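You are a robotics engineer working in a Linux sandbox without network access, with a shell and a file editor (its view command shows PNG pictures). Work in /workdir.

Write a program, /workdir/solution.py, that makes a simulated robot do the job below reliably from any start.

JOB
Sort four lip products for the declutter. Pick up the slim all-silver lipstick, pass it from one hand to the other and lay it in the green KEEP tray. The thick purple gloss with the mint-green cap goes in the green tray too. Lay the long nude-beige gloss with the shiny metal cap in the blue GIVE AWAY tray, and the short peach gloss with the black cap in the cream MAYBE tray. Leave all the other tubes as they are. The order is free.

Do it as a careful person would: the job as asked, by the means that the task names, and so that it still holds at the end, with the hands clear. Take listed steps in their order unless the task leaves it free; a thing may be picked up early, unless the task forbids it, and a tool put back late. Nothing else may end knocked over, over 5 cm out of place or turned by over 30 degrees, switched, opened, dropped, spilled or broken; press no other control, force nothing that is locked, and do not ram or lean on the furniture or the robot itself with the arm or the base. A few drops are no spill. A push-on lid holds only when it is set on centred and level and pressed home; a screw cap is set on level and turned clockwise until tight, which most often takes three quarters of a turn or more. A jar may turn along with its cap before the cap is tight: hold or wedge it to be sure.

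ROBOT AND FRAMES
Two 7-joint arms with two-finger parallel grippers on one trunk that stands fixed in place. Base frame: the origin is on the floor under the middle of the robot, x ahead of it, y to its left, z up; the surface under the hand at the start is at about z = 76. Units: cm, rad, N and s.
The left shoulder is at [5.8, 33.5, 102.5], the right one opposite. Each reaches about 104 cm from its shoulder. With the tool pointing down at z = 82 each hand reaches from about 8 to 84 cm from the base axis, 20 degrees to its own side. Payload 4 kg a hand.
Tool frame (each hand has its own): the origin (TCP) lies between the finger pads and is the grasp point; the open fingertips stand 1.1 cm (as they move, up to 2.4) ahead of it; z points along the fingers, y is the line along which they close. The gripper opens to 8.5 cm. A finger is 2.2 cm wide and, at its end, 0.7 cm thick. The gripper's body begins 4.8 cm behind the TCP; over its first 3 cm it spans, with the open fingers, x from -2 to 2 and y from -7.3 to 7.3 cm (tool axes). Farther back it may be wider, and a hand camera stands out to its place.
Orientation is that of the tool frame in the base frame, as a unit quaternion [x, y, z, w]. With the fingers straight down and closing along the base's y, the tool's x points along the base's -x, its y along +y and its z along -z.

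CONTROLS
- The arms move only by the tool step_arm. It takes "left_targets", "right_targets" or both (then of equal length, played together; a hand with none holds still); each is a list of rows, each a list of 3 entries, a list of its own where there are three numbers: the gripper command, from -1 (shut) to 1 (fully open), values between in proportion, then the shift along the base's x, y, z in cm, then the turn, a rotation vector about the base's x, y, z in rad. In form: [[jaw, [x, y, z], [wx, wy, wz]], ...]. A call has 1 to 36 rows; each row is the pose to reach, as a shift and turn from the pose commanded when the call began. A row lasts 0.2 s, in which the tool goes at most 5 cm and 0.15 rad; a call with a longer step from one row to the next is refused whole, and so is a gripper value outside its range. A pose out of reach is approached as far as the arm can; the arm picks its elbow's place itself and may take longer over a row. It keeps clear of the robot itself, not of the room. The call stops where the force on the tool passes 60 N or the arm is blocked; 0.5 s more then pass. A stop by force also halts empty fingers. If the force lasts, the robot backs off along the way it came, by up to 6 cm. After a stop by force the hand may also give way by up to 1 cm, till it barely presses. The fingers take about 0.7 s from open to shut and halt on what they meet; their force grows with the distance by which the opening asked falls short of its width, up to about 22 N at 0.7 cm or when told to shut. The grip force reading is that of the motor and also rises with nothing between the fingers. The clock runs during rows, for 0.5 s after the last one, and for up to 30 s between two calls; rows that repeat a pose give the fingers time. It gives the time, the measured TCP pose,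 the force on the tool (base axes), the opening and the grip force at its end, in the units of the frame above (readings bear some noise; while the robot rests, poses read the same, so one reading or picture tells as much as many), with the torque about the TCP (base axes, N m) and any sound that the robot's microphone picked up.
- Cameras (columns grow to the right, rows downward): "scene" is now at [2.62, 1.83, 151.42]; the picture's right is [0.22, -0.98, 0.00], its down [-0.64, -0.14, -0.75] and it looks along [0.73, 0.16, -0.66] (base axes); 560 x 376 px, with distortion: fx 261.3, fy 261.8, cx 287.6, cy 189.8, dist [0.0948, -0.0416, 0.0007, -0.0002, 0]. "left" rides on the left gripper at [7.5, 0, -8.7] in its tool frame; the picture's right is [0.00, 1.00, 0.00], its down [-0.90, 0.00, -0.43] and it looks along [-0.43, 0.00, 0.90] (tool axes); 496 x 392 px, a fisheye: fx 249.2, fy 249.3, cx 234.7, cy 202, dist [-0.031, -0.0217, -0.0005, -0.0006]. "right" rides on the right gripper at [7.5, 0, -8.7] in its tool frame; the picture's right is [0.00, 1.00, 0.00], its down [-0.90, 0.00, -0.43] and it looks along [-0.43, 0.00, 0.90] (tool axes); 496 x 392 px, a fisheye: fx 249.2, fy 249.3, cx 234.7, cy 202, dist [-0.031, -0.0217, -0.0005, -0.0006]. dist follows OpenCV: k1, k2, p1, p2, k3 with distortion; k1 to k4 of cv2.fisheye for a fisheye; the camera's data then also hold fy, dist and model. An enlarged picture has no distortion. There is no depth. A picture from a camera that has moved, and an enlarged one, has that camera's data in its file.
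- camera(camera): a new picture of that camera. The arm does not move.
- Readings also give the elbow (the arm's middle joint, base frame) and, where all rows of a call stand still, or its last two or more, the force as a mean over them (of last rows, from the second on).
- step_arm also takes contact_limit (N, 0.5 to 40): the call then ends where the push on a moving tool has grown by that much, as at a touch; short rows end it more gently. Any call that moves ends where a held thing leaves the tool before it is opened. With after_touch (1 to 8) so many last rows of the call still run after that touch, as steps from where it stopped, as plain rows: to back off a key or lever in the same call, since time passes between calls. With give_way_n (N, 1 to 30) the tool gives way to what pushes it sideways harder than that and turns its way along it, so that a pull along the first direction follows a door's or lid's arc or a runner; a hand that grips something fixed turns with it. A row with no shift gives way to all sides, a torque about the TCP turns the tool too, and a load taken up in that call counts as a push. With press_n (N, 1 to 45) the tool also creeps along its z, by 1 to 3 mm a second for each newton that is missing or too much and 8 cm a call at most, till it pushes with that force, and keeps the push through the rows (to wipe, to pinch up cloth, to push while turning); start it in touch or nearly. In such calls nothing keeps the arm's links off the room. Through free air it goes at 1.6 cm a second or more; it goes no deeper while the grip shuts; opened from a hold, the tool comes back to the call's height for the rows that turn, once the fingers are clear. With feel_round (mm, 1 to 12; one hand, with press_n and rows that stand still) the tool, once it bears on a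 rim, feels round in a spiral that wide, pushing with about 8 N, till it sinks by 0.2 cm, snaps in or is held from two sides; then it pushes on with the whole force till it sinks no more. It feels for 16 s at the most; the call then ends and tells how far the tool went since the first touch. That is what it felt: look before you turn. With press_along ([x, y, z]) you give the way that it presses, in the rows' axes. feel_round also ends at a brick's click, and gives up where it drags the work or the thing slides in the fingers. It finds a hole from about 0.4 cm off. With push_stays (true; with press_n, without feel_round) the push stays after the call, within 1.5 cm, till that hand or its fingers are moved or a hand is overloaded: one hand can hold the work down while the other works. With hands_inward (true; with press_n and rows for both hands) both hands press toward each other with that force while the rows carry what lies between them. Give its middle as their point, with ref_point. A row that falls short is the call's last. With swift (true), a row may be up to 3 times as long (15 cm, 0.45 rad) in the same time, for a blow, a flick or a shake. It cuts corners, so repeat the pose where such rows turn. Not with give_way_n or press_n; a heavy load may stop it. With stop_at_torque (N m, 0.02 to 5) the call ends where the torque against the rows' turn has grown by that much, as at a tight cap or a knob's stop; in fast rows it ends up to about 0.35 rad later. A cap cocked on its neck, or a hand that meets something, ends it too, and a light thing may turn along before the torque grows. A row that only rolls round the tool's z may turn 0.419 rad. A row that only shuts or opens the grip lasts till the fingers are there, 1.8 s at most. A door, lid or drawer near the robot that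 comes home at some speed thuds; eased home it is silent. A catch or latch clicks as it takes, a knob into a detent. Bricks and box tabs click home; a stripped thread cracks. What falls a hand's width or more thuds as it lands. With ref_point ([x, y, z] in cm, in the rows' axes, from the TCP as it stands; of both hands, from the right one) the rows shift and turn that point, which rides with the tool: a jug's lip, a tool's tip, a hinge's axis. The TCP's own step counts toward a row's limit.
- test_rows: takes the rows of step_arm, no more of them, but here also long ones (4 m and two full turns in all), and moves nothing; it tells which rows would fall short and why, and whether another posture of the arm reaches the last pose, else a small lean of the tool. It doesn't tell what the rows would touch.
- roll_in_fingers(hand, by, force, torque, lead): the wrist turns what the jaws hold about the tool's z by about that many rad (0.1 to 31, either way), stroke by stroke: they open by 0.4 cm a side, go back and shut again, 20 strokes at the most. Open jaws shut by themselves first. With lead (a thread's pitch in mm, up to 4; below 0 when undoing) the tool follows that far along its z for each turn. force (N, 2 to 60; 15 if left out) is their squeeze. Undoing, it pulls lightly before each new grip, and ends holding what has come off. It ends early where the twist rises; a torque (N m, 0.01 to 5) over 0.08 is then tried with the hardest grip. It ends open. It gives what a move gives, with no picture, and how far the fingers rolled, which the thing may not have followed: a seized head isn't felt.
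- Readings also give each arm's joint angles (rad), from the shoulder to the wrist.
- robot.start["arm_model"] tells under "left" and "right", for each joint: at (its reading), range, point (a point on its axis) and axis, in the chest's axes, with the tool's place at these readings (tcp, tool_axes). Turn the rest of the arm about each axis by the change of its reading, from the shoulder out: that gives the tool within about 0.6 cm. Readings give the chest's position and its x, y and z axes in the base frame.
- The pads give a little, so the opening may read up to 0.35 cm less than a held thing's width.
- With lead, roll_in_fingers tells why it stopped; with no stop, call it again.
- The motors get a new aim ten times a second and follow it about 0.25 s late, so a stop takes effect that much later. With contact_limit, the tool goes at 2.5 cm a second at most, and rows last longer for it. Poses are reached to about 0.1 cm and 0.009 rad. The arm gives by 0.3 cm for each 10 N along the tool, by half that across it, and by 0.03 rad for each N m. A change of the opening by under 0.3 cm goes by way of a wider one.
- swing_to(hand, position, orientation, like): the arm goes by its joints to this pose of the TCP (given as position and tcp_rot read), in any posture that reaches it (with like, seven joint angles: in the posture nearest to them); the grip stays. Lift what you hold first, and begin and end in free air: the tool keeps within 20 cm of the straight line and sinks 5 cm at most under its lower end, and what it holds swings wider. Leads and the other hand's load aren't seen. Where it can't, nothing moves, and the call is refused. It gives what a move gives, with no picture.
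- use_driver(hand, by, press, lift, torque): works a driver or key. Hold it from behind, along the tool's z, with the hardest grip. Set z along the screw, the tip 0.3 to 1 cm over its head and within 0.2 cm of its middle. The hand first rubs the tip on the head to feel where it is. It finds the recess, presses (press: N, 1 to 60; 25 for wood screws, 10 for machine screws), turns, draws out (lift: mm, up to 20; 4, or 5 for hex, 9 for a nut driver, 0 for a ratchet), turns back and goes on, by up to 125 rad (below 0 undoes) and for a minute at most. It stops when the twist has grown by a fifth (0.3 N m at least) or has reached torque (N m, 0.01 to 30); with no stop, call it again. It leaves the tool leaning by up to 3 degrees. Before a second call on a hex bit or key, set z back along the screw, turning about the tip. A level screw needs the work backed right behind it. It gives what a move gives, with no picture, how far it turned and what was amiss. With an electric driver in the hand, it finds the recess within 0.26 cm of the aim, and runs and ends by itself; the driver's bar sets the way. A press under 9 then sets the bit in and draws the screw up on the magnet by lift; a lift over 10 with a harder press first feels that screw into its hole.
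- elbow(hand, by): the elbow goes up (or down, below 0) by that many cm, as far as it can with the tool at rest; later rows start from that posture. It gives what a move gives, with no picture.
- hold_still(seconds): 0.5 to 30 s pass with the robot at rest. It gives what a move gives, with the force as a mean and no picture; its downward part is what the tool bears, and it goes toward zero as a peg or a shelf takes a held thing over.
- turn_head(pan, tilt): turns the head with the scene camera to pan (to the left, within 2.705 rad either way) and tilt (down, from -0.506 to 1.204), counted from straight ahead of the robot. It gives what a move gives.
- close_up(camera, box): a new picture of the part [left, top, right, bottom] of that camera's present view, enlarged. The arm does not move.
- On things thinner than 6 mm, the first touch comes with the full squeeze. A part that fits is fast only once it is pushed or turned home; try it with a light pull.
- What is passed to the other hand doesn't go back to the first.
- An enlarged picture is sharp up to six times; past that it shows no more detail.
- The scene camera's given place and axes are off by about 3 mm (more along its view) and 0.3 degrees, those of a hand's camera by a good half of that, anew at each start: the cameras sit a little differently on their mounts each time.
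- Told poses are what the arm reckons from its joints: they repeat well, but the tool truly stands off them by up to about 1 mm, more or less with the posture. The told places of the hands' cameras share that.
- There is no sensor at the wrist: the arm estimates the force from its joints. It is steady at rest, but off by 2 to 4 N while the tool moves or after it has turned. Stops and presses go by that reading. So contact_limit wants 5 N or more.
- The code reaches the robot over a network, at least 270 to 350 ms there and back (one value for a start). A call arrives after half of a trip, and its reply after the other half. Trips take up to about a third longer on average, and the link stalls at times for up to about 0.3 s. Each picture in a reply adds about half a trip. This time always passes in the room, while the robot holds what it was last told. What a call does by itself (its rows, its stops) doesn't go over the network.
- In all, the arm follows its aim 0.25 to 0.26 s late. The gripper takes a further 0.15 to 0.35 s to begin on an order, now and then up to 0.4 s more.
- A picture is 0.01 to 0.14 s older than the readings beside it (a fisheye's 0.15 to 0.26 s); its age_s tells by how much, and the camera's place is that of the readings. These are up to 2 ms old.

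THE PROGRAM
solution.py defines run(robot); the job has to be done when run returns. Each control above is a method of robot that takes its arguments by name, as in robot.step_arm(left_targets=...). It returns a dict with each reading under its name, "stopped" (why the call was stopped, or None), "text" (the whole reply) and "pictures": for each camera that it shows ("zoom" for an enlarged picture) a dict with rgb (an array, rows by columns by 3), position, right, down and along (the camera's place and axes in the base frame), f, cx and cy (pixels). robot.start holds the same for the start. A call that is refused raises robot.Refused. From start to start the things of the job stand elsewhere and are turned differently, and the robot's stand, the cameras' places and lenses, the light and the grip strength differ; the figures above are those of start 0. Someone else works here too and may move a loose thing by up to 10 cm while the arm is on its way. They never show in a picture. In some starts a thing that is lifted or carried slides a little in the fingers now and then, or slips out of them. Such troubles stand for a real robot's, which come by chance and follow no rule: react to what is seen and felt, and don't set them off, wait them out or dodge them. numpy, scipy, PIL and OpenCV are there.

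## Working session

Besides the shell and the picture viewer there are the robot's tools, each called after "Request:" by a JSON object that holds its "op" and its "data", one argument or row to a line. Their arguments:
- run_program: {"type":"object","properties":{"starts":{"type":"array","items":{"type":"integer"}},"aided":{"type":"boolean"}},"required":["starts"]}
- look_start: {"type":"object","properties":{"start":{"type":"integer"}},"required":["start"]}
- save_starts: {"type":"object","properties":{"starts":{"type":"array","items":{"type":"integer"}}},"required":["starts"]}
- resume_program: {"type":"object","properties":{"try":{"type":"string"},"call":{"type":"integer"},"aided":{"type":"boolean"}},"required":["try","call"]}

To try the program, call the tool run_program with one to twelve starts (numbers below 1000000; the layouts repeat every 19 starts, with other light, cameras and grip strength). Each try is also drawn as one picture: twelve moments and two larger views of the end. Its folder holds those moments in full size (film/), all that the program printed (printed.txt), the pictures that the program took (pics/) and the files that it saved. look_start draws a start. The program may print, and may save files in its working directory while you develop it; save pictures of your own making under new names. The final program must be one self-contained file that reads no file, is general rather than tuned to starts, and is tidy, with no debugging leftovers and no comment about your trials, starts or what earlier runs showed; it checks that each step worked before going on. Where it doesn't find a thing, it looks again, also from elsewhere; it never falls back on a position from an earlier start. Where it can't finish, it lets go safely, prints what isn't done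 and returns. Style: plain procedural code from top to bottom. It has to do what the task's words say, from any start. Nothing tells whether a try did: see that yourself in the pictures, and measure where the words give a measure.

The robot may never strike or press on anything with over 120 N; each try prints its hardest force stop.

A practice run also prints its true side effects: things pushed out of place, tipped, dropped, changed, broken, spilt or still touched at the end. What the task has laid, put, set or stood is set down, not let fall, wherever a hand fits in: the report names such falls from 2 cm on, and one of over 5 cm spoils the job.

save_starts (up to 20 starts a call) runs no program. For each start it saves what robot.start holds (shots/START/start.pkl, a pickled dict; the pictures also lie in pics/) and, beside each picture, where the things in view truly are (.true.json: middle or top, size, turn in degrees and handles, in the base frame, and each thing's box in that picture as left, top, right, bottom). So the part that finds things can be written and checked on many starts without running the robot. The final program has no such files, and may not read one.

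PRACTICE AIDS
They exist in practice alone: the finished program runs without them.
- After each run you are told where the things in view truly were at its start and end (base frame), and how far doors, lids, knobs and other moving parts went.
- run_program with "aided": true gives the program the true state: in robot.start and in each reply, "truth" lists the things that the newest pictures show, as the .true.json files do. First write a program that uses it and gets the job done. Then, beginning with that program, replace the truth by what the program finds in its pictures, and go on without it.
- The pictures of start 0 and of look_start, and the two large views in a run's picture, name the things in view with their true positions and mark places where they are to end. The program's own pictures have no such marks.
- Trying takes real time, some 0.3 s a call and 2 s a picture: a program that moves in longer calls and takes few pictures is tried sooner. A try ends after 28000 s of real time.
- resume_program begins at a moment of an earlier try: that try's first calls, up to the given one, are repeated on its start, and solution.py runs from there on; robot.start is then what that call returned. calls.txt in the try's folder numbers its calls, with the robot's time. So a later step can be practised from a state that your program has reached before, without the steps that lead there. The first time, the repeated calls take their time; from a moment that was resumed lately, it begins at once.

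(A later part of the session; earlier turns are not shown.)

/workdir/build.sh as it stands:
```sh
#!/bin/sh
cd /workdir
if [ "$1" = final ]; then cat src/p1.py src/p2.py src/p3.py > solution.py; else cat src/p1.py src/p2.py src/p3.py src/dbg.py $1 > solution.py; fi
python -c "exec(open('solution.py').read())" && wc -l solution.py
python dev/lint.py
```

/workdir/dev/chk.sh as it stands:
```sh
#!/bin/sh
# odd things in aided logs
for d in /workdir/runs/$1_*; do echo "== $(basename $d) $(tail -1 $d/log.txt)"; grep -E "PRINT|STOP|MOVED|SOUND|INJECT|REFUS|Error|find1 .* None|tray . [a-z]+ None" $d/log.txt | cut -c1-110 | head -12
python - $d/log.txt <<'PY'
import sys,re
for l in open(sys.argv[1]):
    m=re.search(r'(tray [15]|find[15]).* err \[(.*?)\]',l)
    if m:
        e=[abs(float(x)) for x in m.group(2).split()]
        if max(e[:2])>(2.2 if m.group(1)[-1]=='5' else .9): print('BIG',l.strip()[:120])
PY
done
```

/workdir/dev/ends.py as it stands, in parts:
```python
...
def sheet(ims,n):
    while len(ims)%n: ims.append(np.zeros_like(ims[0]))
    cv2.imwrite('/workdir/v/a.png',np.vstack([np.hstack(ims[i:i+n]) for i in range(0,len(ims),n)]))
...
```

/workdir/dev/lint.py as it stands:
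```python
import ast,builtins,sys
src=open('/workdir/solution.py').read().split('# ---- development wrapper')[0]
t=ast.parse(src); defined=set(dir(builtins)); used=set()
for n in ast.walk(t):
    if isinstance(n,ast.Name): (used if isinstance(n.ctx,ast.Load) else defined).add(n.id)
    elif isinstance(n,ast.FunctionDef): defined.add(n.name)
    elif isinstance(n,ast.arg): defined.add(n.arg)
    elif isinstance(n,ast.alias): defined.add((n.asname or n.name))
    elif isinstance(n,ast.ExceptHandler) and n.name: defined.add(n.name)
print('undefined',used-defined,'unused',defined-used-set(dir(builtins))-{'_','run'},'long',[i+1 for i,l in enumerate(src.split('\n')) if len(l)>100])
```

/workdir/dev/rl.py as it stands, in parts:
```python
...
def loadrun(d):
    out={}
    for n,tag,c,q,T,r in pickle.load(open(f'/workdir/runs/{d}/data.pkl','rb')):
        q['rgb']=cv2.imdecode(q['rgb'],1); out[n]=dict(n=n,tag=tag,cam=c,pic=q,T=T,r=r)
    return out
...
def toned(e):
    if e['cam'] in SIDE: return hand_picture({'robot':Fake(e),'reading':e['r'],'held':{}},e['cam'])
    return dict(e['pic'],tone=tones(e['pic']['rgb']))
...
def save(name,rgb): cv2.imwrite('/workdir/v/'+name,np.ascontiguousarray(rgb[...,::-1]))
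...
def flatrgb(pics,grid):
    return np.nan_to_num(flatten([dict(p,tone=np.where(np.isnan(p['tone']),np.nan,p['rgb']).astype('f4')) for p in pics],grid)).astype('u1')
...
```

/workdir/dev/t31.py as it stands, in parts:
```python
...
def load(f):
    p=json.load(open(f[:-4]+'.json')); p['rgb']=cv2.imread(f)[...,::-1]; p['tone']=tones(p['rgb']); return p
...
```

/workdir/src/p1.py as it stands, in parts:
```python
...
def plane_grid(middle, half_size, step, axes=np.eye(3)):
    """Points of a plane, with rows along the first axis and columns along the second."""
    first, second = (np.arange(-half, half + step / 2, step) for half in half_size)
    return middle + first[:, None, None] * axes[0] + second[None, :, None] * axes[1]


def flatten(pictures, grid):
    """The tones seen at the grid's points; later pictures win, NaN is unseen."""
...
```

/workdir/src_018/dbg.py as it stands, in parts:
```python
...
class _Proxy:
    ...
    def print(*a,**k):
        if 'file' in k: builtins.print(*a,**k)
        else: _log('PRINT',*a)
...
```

Request:
{"op": "save_starts", "data": {
  "starts": [300040,300041,300042,300043,300044,300045,300046,300047,300048,300049,300050,300051,300052,300053,300054,300055,300056,300057,300058,300059]
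}}

```text
shots/300040: start.pkl, pics/000_scene.true.json, pics/000_right.true.json, pics/000_left.true.json
shots/300041: start.pkl, pics/000_scene.true.json, pics/000_right.true.json, pics/000_left.true.json
shots/300042: start.pkl, pics/000_scene.true.json, pics/000_right.true.json, pics/000_left.true.json
shots/300043: start.pkl, pics/000_scene.true.json, pics/000_right.true.json, pics/000_left.true.json
shots/300044: start.pkl, pics/000_scene.true.json, pics/000_right.true.json, pics/000_left.true.json
shots/300045: start.pkl, pics/000_scene.true.json, pics/000_right.true.json, pics/000_left.true.json
shots/300046: start.pkl, pics/000_scene.true.json, pics/000_right.true.json, pics/000_left.true.json
shots/300047: start.pkl, pics/000_scene.true.json, pics/000_right.true.json, pics/000_left.true.json
shots/300048: start.pkl, pics/000_scene.true.json, pics/000_right.true.json, pics/000_left.true.json
shots/300049: start.pkl, pics/000_scene.true.json, pics/000_right.true.json, pics/000_left.true.json
shots/300050: start.pkl, pics/000_scene.true.json, pics/000_right.true.json, pics/000_left.true.json
shots/300051: start.pkl, pics/000_scene.true.json, pics/000_right.true.json, pics/000_left.true.json
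shots/300052: start.pkl, pics/000_scene.true.json, pics/000_right.true.json, pics/000_left.true.json
shots/300053: start.pkl, pics/000_scene.true.json, pics/000_right.true.json, pics/000_left.true.json
shots/300054: start.pkl, pics/000_scene.true.json, pics/000_right.true.json, pics/000_left.true.json
shots/300055: start.pkl, pics/000_scene.true.json, pics/000_right.true.json, pics/000_left.true.json
shots/300056: start.pkl, pics/000_scene.true.json, pics/000_right.true.json, pics/000_left.true.json
shots/300057: start.pkl, pics/000_scene.true.json, pics/000_right.true.json, pics/000_left.true.json
shots/300058: start.pkl, pics/000_scene.true.json, pics/000_right.true.json, pics/000_left.true.json
shots/300059: start.pkl, pics/000_scene.true.json, pics/000_right.true.json, pics/000_left.true.json
```

Request:
{"op": "save_starts", "data": {
  "starts": [300060,300061,300062,300063,300064,300065,300066,300067,300068,300069,300070,300071,300072,300073,300074,300075,300076,300077,300078,300079]
}}

```text
shots/300060: start.pkl, pics/000_scene.true.json, pics/000_right.true.json, pics/000_left.true.json
shots/300061: start.pkl, pics/000_scene.true.json, pics/000_right.true.json, pics/000_left.true.json
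shots/300062: start.pkl, pics/000_scene.true.json, pics/000_right.true.json, pics/000_left.true.json
shots/300063: start.pkl, pics/000_scene.true.json, pics/000_right.true.json, pics/000_left.true.json
shots/300064: start.pkl, pics/000_scene.true.json, pics/000_right.true.json, pics/000_left.true.json
shots/300065: start.pkl, pics/000_scene.true.json, pics/000_right.true.json, pics/000_left.true.json
shots/300066: start.pkl, pics/000_scene.true.json, pics/000_right.true.json, pics/000_left.true.json
shots/300067: start.pkl, pics/000_scene.true.json, pics/000_right.true.json, pics/000_left.true.json
shots/300068: start.pkl, pics/000_scene.true.json, pics/000_right.true.json, pics/000_left.true.json
shots/300069: start.pkl, pics/000_scene.true.json, pics/000_right.true.json, pics/000_left.true.json
shots/300070: start.pkl, pics/000_scene.true.json, pics/000_right.true.json, pics/000_left.true.json
shots/300071: start.pkl, pics/000_scene.true.json, pics/000_right.true.json, pics/000_left.true.json
shots/300072: start.pkl, pics/000_scene.true.json, pics/000_right.true.json, pics/000_left.true.json
shots/300073: start.pkl, pics/000_scene.true.json, pics/000_right.true.json, pics/000_left.true.json
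shots/300074: start.pkl, pics/000_scene.true.json, pics/000_right.true.json, pics/000_left.true.json
shots/300075: start.pkl, pics/000_scene.true.json, pics/000_right.true.json, pics/000_left.true.json
shots/300076: start.pkl, pics/000_scene.true.json, pics/000_right.true.json, pics/000_left.true.json
shots/300077: start.pkl, pics/000_scene.true.json, pics/000_right.true.json, pics/000_left.true.json
shots/300078: start.pkl, pics/000_scene.true.json, pics/000_right.true.json, pics/000_left.true.json
shots/300079: start.pkl, pics/000_scene.true.json, pics/000_right.true.json, pics/000_left.true.json
```

Request:
{"op": "save_starts", "data": {
  "starts": [300080,300081,300082,300083,300084,300085,300086,300087,300088,300089,300090,300091,300092,300093,300094,300095,300096,300097,300098,300099]
}}

```text
shots/300080: start.pkl, pics/000_scene.true.json, pics/000_right.true.json, pics/000_left.true.json
shots/300081: start.pkl, pics/000_scene.true.json, pics/000_right.true.json, pics/000_left.true.json
shots/300082: start.pkl, pics/000_scene.true.json, pics/000_right.true.json, pics/000_left.true.json
shots/300083: start.pkl, pics/000_scene.true.json, pics/000_right.true.json, pics/000_left.true.json
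shots/300084: start.pkl, pics/000_scene.true.json, pics/000_right.true.json, pics/000_left.true.json
shots/300085: start.pkl, pics/000_scene.true.json, pics/000_right.true.json, pics/000_left.true.json
shots/300086: start.pkl, pics/000_scene.true.json, pics/000_right.true.json, pics/000_left.true.json
shots/300087: start.pkl, pics/000_scene.true.json, pics/000_right.true.json, pics/000_left.true.json
shots/300088: start.pkl, pics/000_scene.true.json, pics/000_right.true.json, pics/000_left.true.json
shots/300089: start.pkl, pics/000_scene.true.json, pics/000_right.true.json, pics/000_left.true.json
shots/300090: start.pkl, pics/000_scene.true.json, pics/000_right.true.json, pics/000_left.true.json
shots/300091: start.pkl, pics/000_scene.true.json, pics/000_right.true.json, pics/000_left.true.json
shots/300092: start.pkl, pics/000_scene.true.json, pics/000_right.true.json, pics/000_left.true.json
shots/300093: start.pkl, pics/000_scene.true.json, pics/000_right.true.json, pics/000_left.true.json
shots/300094: start.pkl, pics/000_scene.true.json, pics/000_right.true.json, pics/000_left.true.json
shots/300095: start.pkl, pics/000_scene.true.json, pics/000_right.true.json, pics/000_left.true.json
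shots/300096: start.pkl, pics/000_scene.true.json, pics/000_right.true.json, pics/000_left.true.json
shots/300097: start.pkl, pics/000_scene.true.json, pics/000_right.true.json, pics/000_left.true.json
shots/300098: start.pkl, pics/000_scene.true.json, pics/000_right.true.json, pics/000_left.true.json
shots/300099: start.pkl, pics/000_scene.true.json, pics/000_right.true.json, pics/000_left.true.json
```

```bash
cd /workdir/dev && cat > t36.py <<'E'
from why import *
import json
S={}
for d in sorted(glob.glob('/workdir/shots/*'))+sorted(glob.glob('/workdir/runs/0[12]*')):
    k=d.split('/')[-1].split('start')[-1]+('r' if 'runs' in d else ''); o=[]
    try:
      for c in('scene','left','right'):
        f=f'{d}/pics/000_{c}.png'; p=json.load(open(f[:-4]+'.json')); rgb=cv2.imread(f)[...,::-1].astype('f4')
        if c=='scene': rgb=flatten([dict(p,tone=rgb)],plane_grid(np.array([62,0,76.]),(20,35),.5))
        l=np.log(rgb+8); w=(l[...,0]-l[...,1]>.27)&(l[...,2]-l[...,1]<.05); m=np.median(rgb[w],axis=0); l=np.log(m+8)
        raw=cv2.imread(f).astype('f4'); g=raw[...,1]; nz=np.median(abs(g-cv2.GaussianBlur(g,(0,0),1))[g>20])
        o+=[m[1],l[0]-l[1],l[2]-l[1],nz]
      S[k]=o
    except Exception as e: pass
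k=list(S); a=np.array(list(S.values())); print(len(k))
for i,n in enumerate([c+' '+q for c in('scene','left','right') for q in('G','rg','bg','grain')]):
    o=np.argsort(a[:,i]); o=o[~np.isnan(a[o,i])]; print(n,f'med {np.nanmedian(a[:,i]):.2f}',' '.join(f'{k[j]}:{a[j,i]:.2f}' for j in o[:3]),'|',' '.join(f'{k[j]}:{a[j,i]:.2f}' for j in o[-5:]))
E
python t36.py
```

```text
191
scene G med 54.37 300059:38.27 300086:40.00 300052:42.16 | 120001r:72.48 57008r:73.62 300019:76.97 10010:77.27 300022:78.12
scene rg med 0.52 300079:0.43 300093:0.45 7r:0.45 | 300058:0.58 120006r:0.59 300040:0.60 70016:0.61 3808r:0.64
scene bg med -0.25 300084:-0.33 300059:-0.32 300002:-0.32 | 300079:-0.18 300046:-0.18 300078:-0.18 4:-0.16 4r:-0.16
scene grain med 0.94 5005:0.58 57004r:0.58 300053:0.58 | 300024:1.56 250017r:1.56 300020:1.57 300030:1.61 300065:1.62
left G med 54.00 250017r:39.00 300001:41.00 300064:41.00 | 300052:73.00 300083:76.00 120004r:79.00 300094:79.00 14:85.00
left rg med 0.50 300019:0.41 80017:0.42 17:0.44 | 14:0.56 1915r:0.56 300022:0.57 300016:0.58 3808r:0.59
left bg med -0.22 57007r:-0.33 1915r:-0.32 120002r:-0.31 | 9:-0.17 1918r:-0.16 80017:-0.16 300019:-0.15 3805r:-0.14
left grain med 0.82 3807r:0.51 300097:0.54 3810r:0.56 | 60015:1.49 57006r:1.49 300025:1.50 300070:1.52 300000:1.53
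right G med 61.00 250014r:36.00 300088:46.00 300064:47.00 | 300042:79.00 120001r:79.00 300006:80.00 120004r:81.00 0:118.00
right rg med 0.48 300060:0.40 300078:0.41 50014:0.42 | 300045:0.55 300032:0.56 300099:0.56 300084:0.56 57002r:0.57
right bg med -0.21 300045:-0.32 300002:-0.31 18:-0.29 | 120005r:-0.15 4:-0.15 4r:-0.15 300046:-0.14 300078:-0.13
right grain med 0.89 300058:0.53 30012:0.53 300036:0.55 | 300064:1.49 7007:1.51 300016:1.52 300048:1.52 300026:1.53
```

```bash
cd /workdir && cp solution.py final_020.py && ./build.sh
```

```text
1206 solution.py
undefined set() unused set() long []
```

Request:
{"op": "run_program", "data": {
  "starts": [300019,300022,10010,300059,300094,300006,300079,300002],
  "aided": true
}}

```text
start 300019: the program ran to its end; ended at 278 s after 110 calls; force stops 0; side effects: none; picture: runs/026_start300019/film.png
truly, at the start (base frame, cm): slim cherry lipstick middle [62.0, -4.6, 76.6], turned -22.0 degrees; keep tray top [79.7, 27.0, 76.4], turned -11.0 degrees; orchid shimmer lip gloss middle [67.5, -17.1, 77.1], turned -14.0 degrees; nude lip gloss middle [52.9, -16.5, 76.7], turned -174.0 degrees; give away tray top [88.0, -23.1, 76.4], turned 72.0 degrees; peach mini lip gloss middle [59.0, 16.3, 76.7], turned -39.0 degrees; maybe tray top [82.5, 1.8, 76.4], turned -122.0 degrees; nude lip gloss wand middle [53.1, -18.4, 76.7], turned -174.0 degrees; peach mini lip gloss wand middle [60.0, 17.5, 76.7], turned -39.0 degrees; clear lip gloss wand middle [60.3, -17.1, 76.7], turned 176.0 degrees; pink mini lip gloss wand middle [60.9, 16.3, 76.6], turned -39.0 degrees; pink mini lip gloss middle [60.1, 15.3, 76.6], turned -39.0 degrees; coral lip gloss middle [61.7, -18.2, 76.7], turned -4.0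 degrees; dusty rose lip gloss middle [61.9, 15.3, 76.7], turned -40.0 degrees; dusty rose lip gloss wand middle [63.0, 16.6, 76.7], turned -40.0 degrees; makeup brush middle [56.0, -44.0, 77.6], turned -10.0 degrees
truly, at the end (base frame, cm): slim cherry lipstick middle [80.8, 24.9, 77.0], turned 126.0 degrees; keep tray top [79.7, 27.0, 76.4], turned -11.0 degrees; orchid shimmer lip gloss middle [75.8, 26.4, 77.5], turned -48.0 degrees; nude lip gloss middle [88.7, -23.1, 77.1], turned 125.0 degrees; give away tray top [88.0, -23.1, 76.4], turned 72.0 degrees; peach mini lip gloss middle [81.7, 0.4, 77.1], turned -29.0 degrees; maybe tray top [82.5, 1.8, 76.4], turned -122.0 degrees; glass of water middle [50.0, -55.0, 80.6], turned -90.0 degrees; makeup brush middle [56.0, -44.0, 77.6], turned -10.0 degrees; swatch tile middle [58.0, 45.5, 76.3], turned -87.0 degrees; clear lip gloss wand middle [60.3, -17.1, 76.7], turned 176.0 degrees; coral lip gloss middle [61.7, -18.2, 76.7], turned -4.0 degrees; pink mini lip gloss wand middle [60.9, 16.3, 76.6], turned -39.0 degrees; digital scale tare button middle [57.0, -71.4, 77.9], slid to -0.0 (shut 0.0, open 0.2); pink mini lip gloss middle [60.1, 15.3, 76.6], turned -39.0 degrees; cotton pad middle [60.3, 68.6, 76.3], its own corners [[57.1, 74.0, 76.3], [55.4, 65.8, 76.3], [63.5, 63.2, 76.3], [65.2, 71.6, 76.3]], 100% lying open
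truly, parts that move: spray button slides from 0 (shut) to 6 (open) mm: -0 at the start, -0 to -0 on the way, -0 at the end; pocket mirror lid turns from 0 (shut) to 125 (open) degrees: -0 at the start, -0 to -0 on the way, -0 at the end; lip palette lid turns from 0 (shut) to 125 (open) degrees: -0 at the start, -0 to -0 on the way, -0 at the end; digital scale tare button slides from 0 (shut) to 2 (open) mm: -0 at the start, -0 to -0 on the way, -0 at the end

start 300022: the program ran to its end; ended at 397 s after 151 calls; force stops 0; side effects: tray keep was pushed out of place; picture: runs/026_start300022/film.png
truly, at the start (base frame, cm): slim cherry lipstick middle [62.0, -4.6, 76.6], turned -22.0 degrees; keep tray top [78.0, 26.3, 76.4], turned 93.0 degrees; orchid shimmer lip gloss middle [67.5, -17.1, 77.1], turned -14.0 degrees; nude lip gloss middle [52.9, -16.5, 76.7], turned -174.0 degrees; give away tray top [84.0, -20.8, 76.4], turned -86.0 degrees; peach mini lip gloss middle [59.0, 16.3, 76.7], turned -39.0 degrees; maybe tray top [81.8, -0.4, 76.4], turned 180.0 degrees; nude lip gloss wand middle [53.1, -18.4, 76.7], turned -174.0 degrees; makeup brush middle [56.0, -44.0, 77.6], turned -10.0 degrees; clear lip gloss wand middle [60.3, -17.1, 76.7], turned 176.0 degrees; coral lip gloss middle [61.7, -18.2, 76.7], turned -4.0 degrees; clear lip gloss middle [60.4, -15.2, 76.7], turned 176.0 degrees; coral lip gloss wand middle [61.9, -16.4, 76.7], turned -4.0 degrees; spray button middle [80.0, -44.0, 89.2], slid to -0.0 (shut 0.0, open 0.6); glass of water middle [50.0, -55.0, 80.6], turned -90.0 degrees; orchid shimmer lip gloss wand middle [67.9, -15.7, 77.1], turned -14.0 degrees
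truly, at the end (base frame, cm): slim cherry lipstick middle [84.4, 27.9, 77.0], turned 108.0 degrees; keep tray top [85.5, 26.2, 76.4], turned 66.0 degrees; orchid shimmer lip gloss middle [83.0, 23.7, 77.5], turned -80.0 degrees; nude lip gloss middle [84.6, -19.7, 77.1], turned 150.0 degrees; give away tray top [84.0, -20.8, 76.4], turned -86.0 degrees; peach mini lip gloss middle [78.9, -1.7, 77.1], turned -48.0 degrees; maybe tray top [81.8, -0.4, 76.4], turned 180.0 degrees; glass of water middle [50.0, -55.0, 80.6], turned -90.0 degrees; makeup brush middle [56.0, -44.0, 77.6], turned -10.0 degrees; swatch tile middle [58.0, 45.5, 76.3], turned -87.0 degrees; clear lip gloss wand middle [60.3, -17.1, 76.7], turned 176.0 degrees; coral lip gloss middle [61.7, -18.2, 76.7], turned -4.0 degrees; pink mini lip gloss wand middle [60.9, 16.3, 76.6], turned -39.0 degrees; digital scale tare button middle [57.0, -71.4, 77.9], slid to -0.0 (shut 0.0, open 0.2); pink mini lip gloss middle [60.1, 15.3, 76.6], turned -39.0 degrees; cotton pad middle [60.3, 68.6, 76.3], its own corners [[57.1, 74.0, 76.3], [55.4, 65.8, 76.3], [63.5, 63.2, 76.3], [65.2, 71.6, 76.3]], 100% lying open
truly, parts that move: spray button slides from 0 (shut) to 6 (open) mm: -0 at the start, -0 to -0 on the way, -0 at the end; pocket mirror lid turns from 0 (shut) to 125 (open) degrees: -0 at the start, -0 to -0 on the way, -0 at the end; lip palette lid turns from 0 (shut) to 125 (open) degrees: -0 at the start, -0 to -0 on the way, -0 at the end; digital scale tare button slides from 0 (shut) to 2 (open) mm: -0 at the start, -0 to -0 on the way, -0 at the end

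start 10010: the program ran to its end; ended at 434 s after 162 calls; force stops 0; side effects: none; picture: runs/026_start10010/film.png
truly, at the start (base frame, cm): slim cherry lipstick middle [62.0, -4.6, 76.6], turned -22.0 degrees; keep tray top [78.7, 26.4, 76.4], turned -13.0 degrees; orchid shimmer lip gloss middle [67.5, -17.1, 77.1], turned -14.0 degrees; nude lip gloss middle [52.9, -16.5, 76.7], turned -174.0 degrees; give away tray top [81.8, -23.3, 76.4], turned -147.0 degrees; peach mini lip gloss middle [59.0, 16.3, 76.7], turned -39.0 degrees; maybe tray top [79.2, -0.2, 76.4], turned -16.0 degrees; nude lip gloss wand middle [53.1, -18.4, 76.7], turned -174.0 degrees; pink mini lip gloss middle [60.1, 15.3, 76.6], turned -39.0 degrees; peach mini lip gloss wand middle [60.0, 17.5, 76.7], turned -39.0 degrees; pink mini lip gloss wand middle [60.9, 16.3, 76.6], turned -39.0 degrees; dusty rose lip gloss middle [61.9, 15.3, 76.7], turned -40.0 degrees; plum lip gloss middle [62.7, 13.9, 76.7], turned -40.0 degrees; clear lip gloss wand middle [60.3, -17.1, 76.7], turned 176.0 degrees; dusty rose lip gloss wand middle [63.0, 16.6, 76.7], turned -40.0 degrees; pearl lip oil middle [63.6, 10.8, 76.9], turned -40.0 degrees
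truly, at the end (base frame, cm): slim cherry lipstick middle [78.6, 23.9, 77.0], turned -72.0 degrees; keep tray top [78.7, 26.4, 76.4], turned -13.0 degrees; orchid shimmer lip gloss middle [75.2, 26.2, 77.5], turned -48.0 degrees; nude lip gloss middle [83.4, -22.6, 77.1], turned 114.0 degrees; give away tray top [81.8, -23.3, 76.4], turned -147.0 degrees; peach mini lip gloss middle [59.0, 16.3, 76.7], turned -39.0 degrees; maybe tray top [79.2, -0.2, 76.4], turned -16.0 degrees; glass of water middle [50.0, -55.0, 80.6], turned -90.0 degrees; makeup brush middle [56.0, -44.0, 77.6], turned -10.0 degrees; swatch tile middle [58.0, 45.5, 76.3], turned -87.0 degrees; clear lip gloss wand middle [60.3, -17.1, 76.7], turned 176.0 degrees; peach mini lip gloss wand middle [60.0, 17.5, 76.7], turned -39.0 degrees; coral lip gloss middle [61.7, -18.2, 76.7], turned -4.0 degrees; pink mini lip gloss wand middle [60.9, 16.3, 76.6], turned -39.0 degrees; spray button middle [80.0, -44.0, 89.2], slid to -0.0 (shut 0.0, open 0.6); digital scale tare button middle [57.0, -71.4, 77.9], slid to -0.0 (shut 0.0, open 0.2)
truly, parts that move: spray button slides from 0 (shut) to 6 (open) mm: -0 at the start, -0 to -0 on the way, -0 at the end; pocket mirror lid turns from 0 (shut) to 125 (open) degrees: -0 at the start, -0 to -0 on the way, -0 at the end; digital scale tare button slides from 0 (shut) to 2 (open) mm: -0 at the start, -0 to -0 on the way, -0 at the end; lip palette lid turns from 0 (shut) to 125 (open) degrees: -0 at the start, -0 to -0 on the way, -0 at the end

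start 300059: the program ran to its end; ended at 357 s after 143 calls; force stops 0; side effects: none; picture: runs/026_start300059/film.png
truly, at the start (base frame, cm): slim cherry lipstick middle [67.0, -4.6, 76.6], turned -22.0 degrees; keep tray top [86.9, 17.5, 76.4], turned 118.0 degrees; orchid shimmer lip gloss middle [72.5, -17.1, 77.1], turned -14.0 degrees; nude lip gloss middle [57.9, -16.5, 76.7], turned -174.0 degrees; give away tray top [86.2, -28.5, 76.4], turned 101.0 degrees; peach mini lip gloss middle [64.0, 16.3, 76.7], turned -39.0 degrees; maybe tray top [93.8, -2.2, 76.4], turned 6.0 degrees; pink mini lip gloss middle [65.1, 15.3, 76.6], turned -39.0 degrees; peach mini lip gloss wand middle [65.0, 17.5, 76.7], turned -39.0 degrees; dusty rose lip gloss middle [66.9, 15.3, 76.7], turned -40.0 degrees; pink mini lip gloss wand middle [65.9, 16.3, 76.6], turned -39.0 degrees; plum lip gloss middle [67.7, 13.8, 76.7], turned -40.0 degrees; pearl lip oil middle [68.6, 10.8, 76.9], turned -40.0 degrees; dusty rose lip gloss wand middle [68.0, 16.6, 76.7], turned -40.0 degrees; slim lilac lip gloss middle [69.1, 13.6, 76.5], turned -41.0 degrees; nude lip gloss wand middle [58.1, -18.4, 76.7], turned -174.0 degrees
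truly, at the end (base frame, cm): slim cherry lipstick middle [87.6, 20.0, 77.0], turned 84.0 degrees; keep tray top [86.9, 17.5, 76.4], turned 118.0 degrees; orchid shimmer lip gloss middle [86.3, 14.8, 77.5], turned -60.0 degrees; nude lip gloss middle [87.3, -29.4, 77.1], turned 53.0 degrees; give away tray top [86.2, -28.5, 76.4], turned 101.0 degrees; peach mini lip gloss middle [90.4, -1.8, 77.1], turned -60.0 degrees; maybe tray top [93.8, -2.2, 76.4], turned 6.0 degrees; glass of water middle [55.0, -55.0, 80.6], turned -90.0 degrees; makeup brush middle [61.0, -44.0, 77.6], turned -10.0 degrees; swatch tile middle [63.0, 45.5, 76.3], turned -87.0 degrees; clear lip gloss wand middle [65.3, -17.1, 76.7], turned 176.0 degrees; coral lip gloss middle [66.7, -18.2, 76.7], turned -4.0 degrees; digital scale tare button middle [62.0, -71.4, 77.9], slid to -0.0 (shut 0.0, open 0.2); pink mini lip gloss wand middle [65.9, 16.3, 76.6], turned -39.0 degrees; pink mini lip gloss middle [65.1, 15.3, 76.6], turned -39.0 degrees; cotton pad middle [65.3, 68.6, 76.3], its own corners [[62.1, 74.0, 76.3], [60.4, 65.8, 76.3], [68.5, 63.2, 76.3], [70.2, 71.6, 76.3]], 100% lying open
truly, parts that move: digital scale tare button slides from 0 (shut) to 2 (open) mm: -0 at the start, -0 to -0 on the way, -0 at the end; spray button slides from 0 (shut) to 6 (open) mm: -0 at the start, -0 to -0 on the way, -0 at the end; pocket mirror lid turns from 0 (shut) to 125 (open) degrees: -0 at the start, -0 to -0 on the way, -0 at the end

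start 300094: the program ran to its end; ended at 274 s after 110 calls; force stops 0; side effects: none; picture: runs/026_start300094/film.png
truly, at the start (base frame, cm): slim cherry lipstick middle [62.0, -4.6, 76.6], turned -22.0 degrees; keep tray top [80.1, 15.9, 76.4], turned 84.0 degrees; orchid shimmer lip gloss middle [67.5, -17.1, 77.1], turned -14.0 degrees; nude lip gloss middle [52.9, -16.5, 76.7], turned -174.0 degrees; give away tray top [81.7, -23.0, 76.4], turned -143.0 degrees; peach mini lip gloss middle [59.0, 16.3, 76.7], turned -39.0 degrees; maybe tray top [77.3, -1.8, 76.4], turned -171.0 degrees; nude lip gloss wand middle [53.1, -18.4, 76.7], turned -174.0 degrees; clear lip gloss wand middle [60.3, -17.1, 76.7], turned 176.0 degrees; pink mini lip gloss middle [60.1, 15.4, 76.6], turned -39.0 degrees; coral lip gloss middle [61.7, -18.2, 76.7], turned -4.0 degrees; dusty rose lip gloss middle [61.9, 15.3, 76.7], turned -40.0 degrees; peach mini lip gloss wand middle [60.0, 17.5, 76.7], turned -39.0 degrees; plum lip gloss middle [62.7, 13.9, 76.7], turned -40.0 degrees; pink mini lip gloss wand middle [60.9, 16.3, 76.6], turned -39.0 degrees; pearl lip oil middle [63.6, 10.8, 76.9], turned -40.0 degrees
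truly, at the end (base frame, cm): slim cherry lipstick middle [78.6, 18.2, 77.0], turned 126.0 degrees; keep tray top [80.1, 15.9, 76.4], turned 84.0 degrees; orchid shimmer lip gloss middle [78.7, 12.7, 77.5], turned -66.0 degrees; nude lip gloss middle [83.2, -22.4, 77.1], turned 114.0 degrees; give away tray top [81.7, -23.0, 76.4], turned -143.0 degrees; peach mini lip gloss middle [74.4, -3.4, 77.1], turned -36.0 degrees; maybe tray top [77.3, -1.8, 76.4], turned -171.0 degrees; glass of water middle [50.0, -55.0, 80.6], turned -90.0 degrees; makeup brush middle [56.0, -44.0, 77.6], turned -10.0 degrees; swatch tile middle [58.0, 45.5, 76.3], turned -87.0 degrees; clear lip gloss wand middle [60.3, -17.1, 76.7], turned 176.0 degrees; coral lip gloss middle [61.7, -18.2, 76.7], turned -4.0 degrees; pink mini lip gloss wand middle [60.9, 16.3, 76.6], turned -39.0 degrees; spray button middle [80.0, -44.0, 89.2], slid to -0.0 (shut 0.0, open 0.6); digital scale tare button middle [57.0, -71.4, 77.9], slid to -0.0 (shut 0.0, open 0.2); pink mini lip gloss middle [60.1, 15.4, 76.6], turned -39.0 degrees
truly, parts that move: spray button slides from 0 (shut) to 6 (open) mm: -0 at the start, -0 to -0 on the way, -0 at the end; pocket mirror lid turns from 0 (shut) to 125 (open) degrees: -0 at the start, -0 to -0 on the way, -0 at the end; digital scale tare button slides from 0 (shut) to 2 (open) mm: -0 at the start, -0 to -0 on the way, -0 at the end

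start 300006: the program ran to its end; ended at 376 s after 151 calls; force stops 0; side effects: none; picture: runs/026_start300006/film.png
truly, at the start (base frame, cm): slim cherry lipstick middle [62.0, -4.6, 76.6], turned -22.0 degrees; keep tray top [87.1, 22.9, 76.4], turned -163.0 degrees; orchid shimmer lip gloss middle [67.5, -17.1, 77.1], turned -14.0 degrees; nude lip gloss middle [52.9, -16.5, 76.7], turned -174.0 degrees; give away tray top [73.1, -31.7, 76.4], turned -93.0 degrees; peach mini lip gloss middle [59.0, 16.3, 76.7], turned -39.0 degrees; maybe tray top [83.2, 0.4, 76.4], turned -153.0 degrees; nude lip gloss wand middle [53.1, -18.4, 76.7], turned -174.0 degrees; clear lip gloss wand middle [60.3, -17.1, 76.7], turned 176.0 degrees; coral lip gloss middle [61.7, -18.2, 76.7], turned -4.0 degrees; makeup brush middle [56.0, -44.0, 77.6], turned -10.0 degrees; clear lip gloss middle [60.4, -15.2, 76.7], turned 176.0 degrees; coral lip gloss wand middle [61.9, -16.4, 76.7], turned -4.0 degrees; give away tray middle [73.1, -31.7, 77.4], turned -93.0 degrees; orchid shimmer lip gloss wand middle [67.9, -15.7, 77.1], turned -14.0 degrees; spray button middle [80.0, -44.0, 89.2], slid to -0.0 (shut 0.0, open 0.6)
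truly, at the end (base frame, cm): slim cherry lipstick middle [87.9, 25.0, 77.0], turned 60.0 degrees; keep tray top [87.1, 22.9, 76.4], turned -163.0 degrees; orchid shimmer lip gloss middle [85.4, 21.5, 77.5], turned 60.0 degrees; nude lip gloss middle [73.6, -30.4, 77.1], turned 156.0 degrees; give away tray top [73.1, -31.7, 76.4], turned -93.0 degrees; peach mini lip gloss middle [81.2, -1.8, 77.1], turned -30.0 degrees; maybe tray top [83.2, 0.4, 76.4], turned -153.0 degrees; glass of water middle [50.0, -55.0, 80.6], turned -90.0 degrees; makeup brush middle [56.0, -44.0, 77.6], turned -10.0 degrees; swatch tile middle [58.0, 45.5, 76.3], turned -87.0 degrees; clear lip gloss wand middle [60.3, -17.1, 76.7], turned 176.0 degrees; nude lip gloss wand middle [72.8, -32.2, 77.1], turned 156.0 degrees; coral lip gloss middle [61.7, -18.2, 76.7], turned -4.0 degrees; pink mini lip gloss wand middle [60.9, 16.3, 76.6], turned -39.0 degrees; digital scale tare button middle [57.0, -71.4, 77.9], slid to -0.0 (shut 0.0, open 0.2); pink mini lip gloss middle [60.1, 15.3, 76.6], turned -39.0 degrees
truly, parts that move: spray button slides from 0 (shut) to 6 (open) mm: -0 at the start, -0 to -0 on the way, -0 at the end; lip palette lid turns from 0 (shut) to 125 (open) degrees: -0 at the start, -0 to -0 on the way, -0 at the end; digital scale tare button slides from 0 (shut) to 2 (open) mm: -0 at the start, -0 to -0 on the way, -0 at the end

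start 300079: the program ran to its end; ended at 271 s after 110 calls; force stops 0; side effects: none; picture: runs/026_start300079/film.png
truly, at the start (base frame, cm): slim cherry lipstick middle [62.0, -4.6, 76.6], turned -22.0 degrees; keep tray top [78.0, 26.3, 76.4], turned 93.0 degrees; orchid shimmer lip gloss middle [67.5, -17.1, 77.1], turned -14.0 degrees; nude lip gloss middle [52.9, -16.5, 76.7], turned -174.0 degrees; give away tray top [84.0, -20.8, 76.4], turned -86.0 degrees; peach mini lip gloss middle [59.0, 16.3, 76.7], turned -39.0 degrees; maybe tray top [81.8, -0.4, 76.4], turned 180.0 degrees; nude lip gloss wand middle [53.1, -18.4, 76.7], turned -174.0 degrees; clear lip gloss wand middle [60.3, -17.1, 76.7], turned 176.0 degrees; clear lip gloss middle [60.4, -15.2, 76.7], turned 176.0 degrees; coral lip gloss middle [61.7, -18.2, 76.7], turned -4.0 degrees; coral lip gloss wand middle [61.9, -16.4, 76.7], turned -4.0 degrees; orchid shimmer lip gloss wand middle [67.9, -15.7, 77.1], turned -14.0 degrees; pink mini lip gloss middle [60.1, 15.3, 76.6], turned -39.0 degrees; peach mini lip gloss wand middle [60.0, 17.5, 76.7], turned -39.0 degrees; dusty rose lip gloss middle [61.9, 15.3, 76.7], turned -40.0 degrees
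truly, at the end (base frame, cm): slim cherry lipstick middle [76.2, 28.1, 77.0], turned 132.0 degrees; keep tray top [78.0, 26.3, 76.4], turned 93.0 degrees; orchid shimmer lip gloss middle [77.2, 22.9, 77.5], turned -53.0 degrees; nude lip gloss middle [84.9, -19.5, 77.1], turned 144.0 degrees; give away tray top [84.0, -20.8, 76.4], turned -86.0 degrees; peach mini lip gloss middle [78.8, -1.9, 77.1], turned -48.0 degrees; maybe tray top [81.8, -0.4, 76.4], turned 180.0 degrees; glass of water middle [50.0, -55.0, 80.6], turned -90.0 degrees; makeup brush middle [56.0, -44.0, 77.6], turned -10.0 degrees; swatch tile middle [58.0, 45.5, 76.3], turned -87.0 degrees; clear lip gloss wand middle [60.3, -17.1, 76.7], turned 176.0 degrees; coral lip gloss middle [61.7, -18.2, 76.7], turned -4.0 degrees; pink mini lip gloss wand middle [60.9, 16.3, 76.6], turned -39.0 degrees; digital scale tare button middle [57.0, -71.4, 77.9], slid to -0.0 (shut 0.0, open 0.2); pink mini lip gloss middle [60.1, 15.3, 76.6], turned -39.0 degrees; cotton pad middle [60.3, 68.6, 76.3], its own corners [[57.1, 74.0, 76.3], [55.4, 65.8, 76.3], [63.5, 63.2, 76.3], [65.2, 71.6, 76.3]], 100% lying open
truly, parts that move: spray button slides from 0 (shut) to 6 (open) mm: -0 at the start, -0 to -0 on the way, -0 at the end; pocket mirror lid turns from 0 (shut) to 125 (open) degrees: -0 at the start, -0 to -0 on the way, -0 at the end; lip palette lid turns from 0 (shut) to 125 (open) degrees: -0 at the start, -0 to -0 on the way, -0 at the end; digital scale tare button slides from 0 (shut) to 2 (open) mm: -0 at the start, -0 to -0 on the way, -0 at the end

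start 300002: the program ran to its end; ended at 392 s after 153 calls; force stops 0; side effects: none; picture: runs/026_start300002/film.png
truly, at the start (base frame, cm): slim cherry lipstick middle [67.0, -4.6, 76.6], turned -22.0 degrees; keep tray top [86.9, 17.5, 76.4], turned 118.0 degrees; orchid shimmer lip gloss middle [72.5, -17.1, 77.1], turned -14.0 degrees; nude lip gloss middle [57.9, -16.5, 76.7], turned -174.0 degrees; give away tray top [86.2, -28.5, 76.4], turned 101.0 degrees; peach mini lip gloss middle [64.0, 16.3, 76.7], turned -39.0 degrees; maybe tray top [93.8, -2.2, 76.4], turned 6.0 degrees; nude lip gloss wand middle [58.1, -18.4, 76.7], turned -174.0 degrees; clear lip gloss wand middle [65.3, -17.1, 76.7], turned 176.0 degrees; coral lip gloss middle [66.7, -18.2, 76.7], turned -4.0 degrees; clear lip gloss middle [65.4, -15.2, 76.7], turned 176.0 degrees; coral lip gloss wand middle [66.9, -16.4, 76.7], turned -4.0 degrees; pink mini lip gloss middle [65.1, 15.3, 76.6], turned -39.0 degrees; peach mini lip gloss wand middle [65.0, 17.5, 76.7], turned -39.0 degrees; dusty rose lip gloss middle [66.9, 15.3, 76.7], turned -40.0 degrees; pink mini lip gloss wand middle [65.9, 16.3, 76.6], turned -39.0 degrees
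truly, at the end (base frame, cm): slim cherry lipstick middle [88.2, 20.0, 77.0], turned 84.0 degrees; keep tray top [86.9, 17.5, 76.4], turned 118.0 degrees; orchid shimmer lip gloss middle [86.9, 15.0, 77.5], turned -60.0 degrees; nude lip gloss middle [87.0, -29.3, 77.1], turned 54.0 degrees; give away tray top [86.2, -28.5, 76.4], turned 101.0 degrees; peach mini lip gloss middle [90.1, -1.7, 77.1], turned -60.0 degrees; maybe tray top [93.8, -2.2, 76.4], turned 6.0 degrees; glass of water middle [55.0, -55.0, 80.6], turned -90.0 degrees; makeup brush middle [61.0, -44.0, 77.6], turned -10.0 degrees; swatch tile middle [63.0, 45.5, 76.3], turned -87.0 degrees; clear lip gloss wand middle [65.3, -17.1, 76.7], turned 176.0 degrees; coral lip gloss middle [66.7, -18.2, 76.7], turned -4.0 degrees; digital scale tare button middle [62.0, -71.4, 77.9], slid to -0.0 (shut 0.0, open 0.2); pink mini lip gloss wand middle [65.9, 16.3, 76.6], turned -39.0 degrees; pink mini lip gloss middle [65.1, 15.3, 76.6], turned -39.0 degrees; cotton pad middle [65.3, 68.6, 76.3], its own corners [[62.1, 74.0, 76.3], [60.4, 65.8, 76.3], [68.5, 63.2, 76.3], [70.2, 71.6, 76.3]], 100% lying open
truly, parts that move: digital scale tare button slides from 0 (shut) to 2 (open) mm: -0 at the start, -0 to -0 on the way, -0 at the end; spray button slides from 0 (shut) to 6 (open) mm: -0 at the start, -0 to -0 on the way, -0 at the end; pocket mirror lid turns from 0 (shut) to 125 (open) degrees: -0 at the start, -0 to -0 on the way, -0 at the end
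```

```bash
cd /workdir/dev && ./chk.sh 021
```

```text
== 021_* tail: cannot open '/workdir/runs/021_*/log.txt' for reading: No such file or directory
grep: /workdir/runs/021_*/log.txt: No such file or directory
Traceback (most recent call last):
  File "<stdin>", line 2, in <module>
FileNotFoundError: [Errno 2] No such file or directory: '/workdir/runs/021_*/log.txt'
```

```bash
cd /workdir/dev && ./chk.sh 026 | cut -c1-210
```

```text
== 026_start10010 [162 t434] END real 413 cpu 109
[8 t17] tray 5 cream None {'name': 'maybe tray', 'top': [79.2, -0.2, 76.4], 'size': [15.6, 10.0], 'yaw': -16.0
[31 t71] tray 5 cream None {'name': 'maybe tray', 'top': [79.2, -0.2, 76.4], 'size': [15.6, 10.0], 'yaw': -16.
[54 t132] tray 5 cream None {'name': 'maybe tray', 'top': [79.2, -0.2, 76.4], 'size': [15.6, 10.0], 'yaw': -16
[73 t208] STOPPED step_arm stopped in row 25 (left hand): the held thing left the tool; the commanded pose is 
[74 t210] PRINT A step failed: the left hand has not got the silver lipstick.
[81 t217] tray 5 cream None {'name': 'maybe tray', 'top': [79.2, -0.2, 76.4], 'size': [15.6, 10.0], 'yaw': -16
[104 t270] PRINT A step failed: the tray for the peach gloss is out of reach.
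[104 t270] PRINT A step failed: the tray for the peach gloss is out of reach.
[104 t270] PRINT A step failed: the tray for the peach gloss is out of reach.
[106 t294] PRINT A step failed: the tray for the peach gloss is out of reach.
[113 t302] tray 5 cream None {'name': 'maybe tray', 'top': [79.2, -0.2, 76.4], 'size': [15.6, 10.0], 'yaw': -1
[113 t302] tray 5 cream None {'name': 'maybe tray', 'top': [79.2, -0.2, 76.4], 'size': [15.6, 10.0], 'yaw': -1
BIG [104 t270] tray 5 cream [104.81  11.64] 90 err [ 25.61  11.84 -74.2 ]
BIG [140 t373] tray 5 cream [104.87  11.65] 90 err [ 25.67  11.85 -74.14]
BIG [149 t393] tray 5 cream [104.87  11.61] 89 err [ 25.67  11.81 -74.78]
BIG [158 t413] tray 5 cream [104.85  11.69] 89 err [ 25.65  11.89 -75.01]
== 026_start300002 [153 t389] END real 368 cpu 73
[122 t320] STOPPED step_arm stopped in row 15 (right hand): the held thing left the tool; the commanded pose i
[123 t321] PRINT A step failed: the right hand has not got the peach gloss.
== 026_start300006 [151 t374] END real 347 cpu 73
[33 t76] find1 purple gloss None true (array([ 67.77, -16.  ,  77.1 ]), np.float64(1.3264502315156905), 90)
[35 t81] find1 purple gloss None true (array([ 67.77, -16.  ,  77.1 ]), np.float64(1.3264502315156905), 90)
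[39 t94] find1 purple gloss None true (array([ 67.77, -16.  ,  77.1 ]), np.float64(1.3264502315156905), 90)
[41 t99] find1 purple gloss None true (array([ 67.77, -16.  ,  77.1 ]), np.float64(1.3264502315156905), 90)
[45 t112] find1 purple gloss None true (array([ 67.77, -16.  ,  77.1 ]), np.float64(1.3264502315156905), 90)
[47 t116] find1 purple gloss None true (array([ 67.77, -16.  ,  77.1 ]), np.float64(1.3264502315156905), 90)
BIG [24 t58] find1 nude gloss [ 71.95 -31.55  77.1 ] -126 s0.45 err [ 0.14 -1.04] -12 z77.1 tilt90
== 026_start300019 [110 t276] END real 293 cpu 62
== 026_start300022 [151 t394] END real 352 cpu 69
[33 t81] find1 purple gloss None true (array([ 67.77, -16.  ,  77.1 ]), np.float64(1.3264502315156905), 90)
[35 t87] find1 purple gloss None true (array([ 67.77, -16.  ,  77.1 ]), np.float64(1.3264502315156905), 90)
[37 t92] find1 purple gloss None true (array([ 67.77, -16.  ,  77.1 ]), np.float64(1.3264502315156905), 90)
[41 t105] find1 purple gloss None true (array([ 67.77, -16.  ,  77.1 ]), np.float64(1.3264502315156905), 90)
[45 t118] find1 purple gloss None true (array([ 67.77, -16.  ,  77.1 ]), np.float64(1.3264502315156905), 90)
[47 t122] find1 purple gloss None true (array([ 67.77, -16.  ,  77.1 ]), np.float64(1.3264502315156905), 90)
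[92 t256] MOVED keep tray [78.0, 26.3, 76.4] [85.5, 26.3, 76.4] 93.0 66.0
[93 t256] tray 1 green None {'name': 'keep tray', 'size': [17.0, 11.5, 2.8], 'yaw': 66.0, 'tilt': 0, 'foot_top
[93 t256] tray 1 green None {'name': 'keep tray', 'size': [17.0, 11.5, 2.8], 'yaw': 66.0, 'tilt': 0, 'foot_top
[93 t256] PRINT A step failed: the green tray is not where it was seen.
== 026_start300059 [143 t354] END real 329 cpu 60
[101 t268] STOPPED step_arm stopped in row 4 (left hand): the force on the tool changed by as much as was aske
== 026_start300079 [110 t269] END real 274 cpu 57
== 026_start300094 [110 t272] END real 284 cpu 57
```

```bash
cd /workdir/runs/026_start300022 && grep -E '^\[(8[4-9]|9[0-9]|10[0-4]) ' log.txt | cut -c1-230; ls; ls film; sed -n 86,96p calls.txt; cd ../../dev; cat pk.py ways.py
```

```text
[85 t233] MEASURE [ 0.38  0.   -0.12] 0
[88 t240] jaw left 0.14 w 1.19 F 23.4 [-0.2, -0.2, 0.8] [48.03  1.53 82.58]
[89 t241] jaw right 2.84 w 2.84 F 0.1 [1.9, -1.1, 1.1] [52.69 -1.77 82.04]
[91 t247] place left c1.5 [77.33 28.24 79.1  42.   10.    0.  ]
[91 t247] via left [47.68  0.02] [50.5  22.13] [77.33 28.24]
[92 t256] MOVED keep tray [78.0, 26.3, 76.4] [85.5, 26.3, 76.4] 93.0 66.0
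[92 t256] INHAND left silver lipstick [-2.65 -1.86  0.92] dtilt 43 w 1.16
[93 t256] tray 1 green None {'name': 'keep tray', 'size': [17.0, 11.5, 2.8], 'yaw': 66.0, 'tilt': 0, 'foot_top_z': [76.0, 78.8], 'top': [85.5, 26.3, 76.4]}
[93 t256] tray 1 green None {'name': 'keep tray', 'size': [17.0, 11.5, 2.8], 'yaw': 66.0, 'tilt': 0, 'foot_top_z': [76.0, 78.8], 'top': [85.5, 26.3, 76.4]}
[93 t256] PRINT A step failed: the green tray is not where it was seen.
[93 t256] place left c0.9 [ 50.     2.32  78.7  -90.    10.     0.  ]
[93 t256] via left [77.3  28.26] [51.65 23.29] [50.    2.32]
[95 t269] INHAND left silver lipstick [-0.45 -0.3   0.25] dtilt 1 w 1.16
[96 t270] jaw left 1.94 w 1.88 F 0.0 [0.0, -1.1, 0.4] [50.03  2.33 78.76]
calls.txt
data.pkl
film
film.png
log.txt
pics
printed.txt
solution.py
way016.png
way059.png
way091.png
way093.png
way113.png
way136.png
00_0s.png
01_34s.png
02_52s.png
03_71s.png
04_99s.png
05_125s.png
06_155s.png
07_184s.png
08_239s.png
09_295s.png
10_332s.png
11_397s.png
86 235.3 s step_arm
87 237.5 s step_arm
88 239.5 s step_arm
89 241.4 s step_arm
90 244.1 s step_arm
91 246.7 s swing_to
92 255.8 s step_arm
93 256.2 s camera
94 265.9 s step_arm
95 268.6 s step_arm
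96 270.3 s step_arm
from rl import *
ims=[];lab=[]
for a in sys.argv[1:]:
    d,n=a.split(':'); R=loadrun(d); n=max(k for k in R if k<=int(n) and R[k]['cam'] in SIDE); ims.append(R[n]['pic']['rgb'][40:330,70:420]); lab.append(d[9:]+':'+str(n))
save('a.png',sheet(ims,4,None,lab))
from rl import *
fs=sorted(glob.glob(f'/workdir/runs/{sys.argv[1]}_*/way*.png'))
save('a.png',sheet([cv2.imread(f)[...,::-1] for f in fs],5,(300,200),[f[23:-4] for f in fs]))
```

```bash
cd /workdir/dev && cat > t37.py <<'E'
from ds import *
R=loadrun('026_start300022')
for n in (85,93):
    e=R[n]; print(n,e['cam'],e['r']['left_position'],e['T'].get('slim cherry lipstick'),e['T'].get('slim cherry lipstick cap'))
print([n for n in R if 80<n<108])
ns=[n for n in R if n>93][:5]
g=plane_grid(np.array([72,10,77.]),(24,30),.125)
im=flatrgb([toned(R[n]) for n in ns],g)[::-1,::-1]
save('a.png',sheet([R[85]['pic']['rgb'],R[93]['pic']['rgb'],im,cv2.imread('/workdir/runs/026_start300022/way091.png')],2,(620,490)))
E
python t37.py
```

```text
85 left [48.0, 6.49, 87.44] {'name': 'slim cherry lipstick', 'centre': [47.6, 0.2, 81.3], 'size': [1.2, 1.2, 4.7], 'yaw': -108.0, 'tilt': 97, 'foot_top_z': [80.3, 82.4]} {'name': 'slim cherry lipstick cap', 'centre': [52.3, -0.4, 80.8], 'size': [1.2, 1.2, 4.8], 'yaw': -108.0, 'tilt': 97, 'foot_top_z': [79.7, 81.9]}
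93 left [77.29, 28.26, 82.9] {'name': 'slim cherry lipstick', 'centre': [77.0, 28.0, 81.4], 'size': [1.2, 1.2, 4.7], 'yaw': -144.0, 'tilt': 133, 'foot_top_z': [79.3, 83.4]} {'name': 'slim cherry lipstick cap', 'centre': [79.6, 30.4, 78.1], 'size': [1.2, 1.2, 4.8], 'yaw': -144.0, 'tilt': 133, 'foot_top_z': [76.0, 80.2]}
[85, 93, 101, 102, 103, 104, 105, 107]
```

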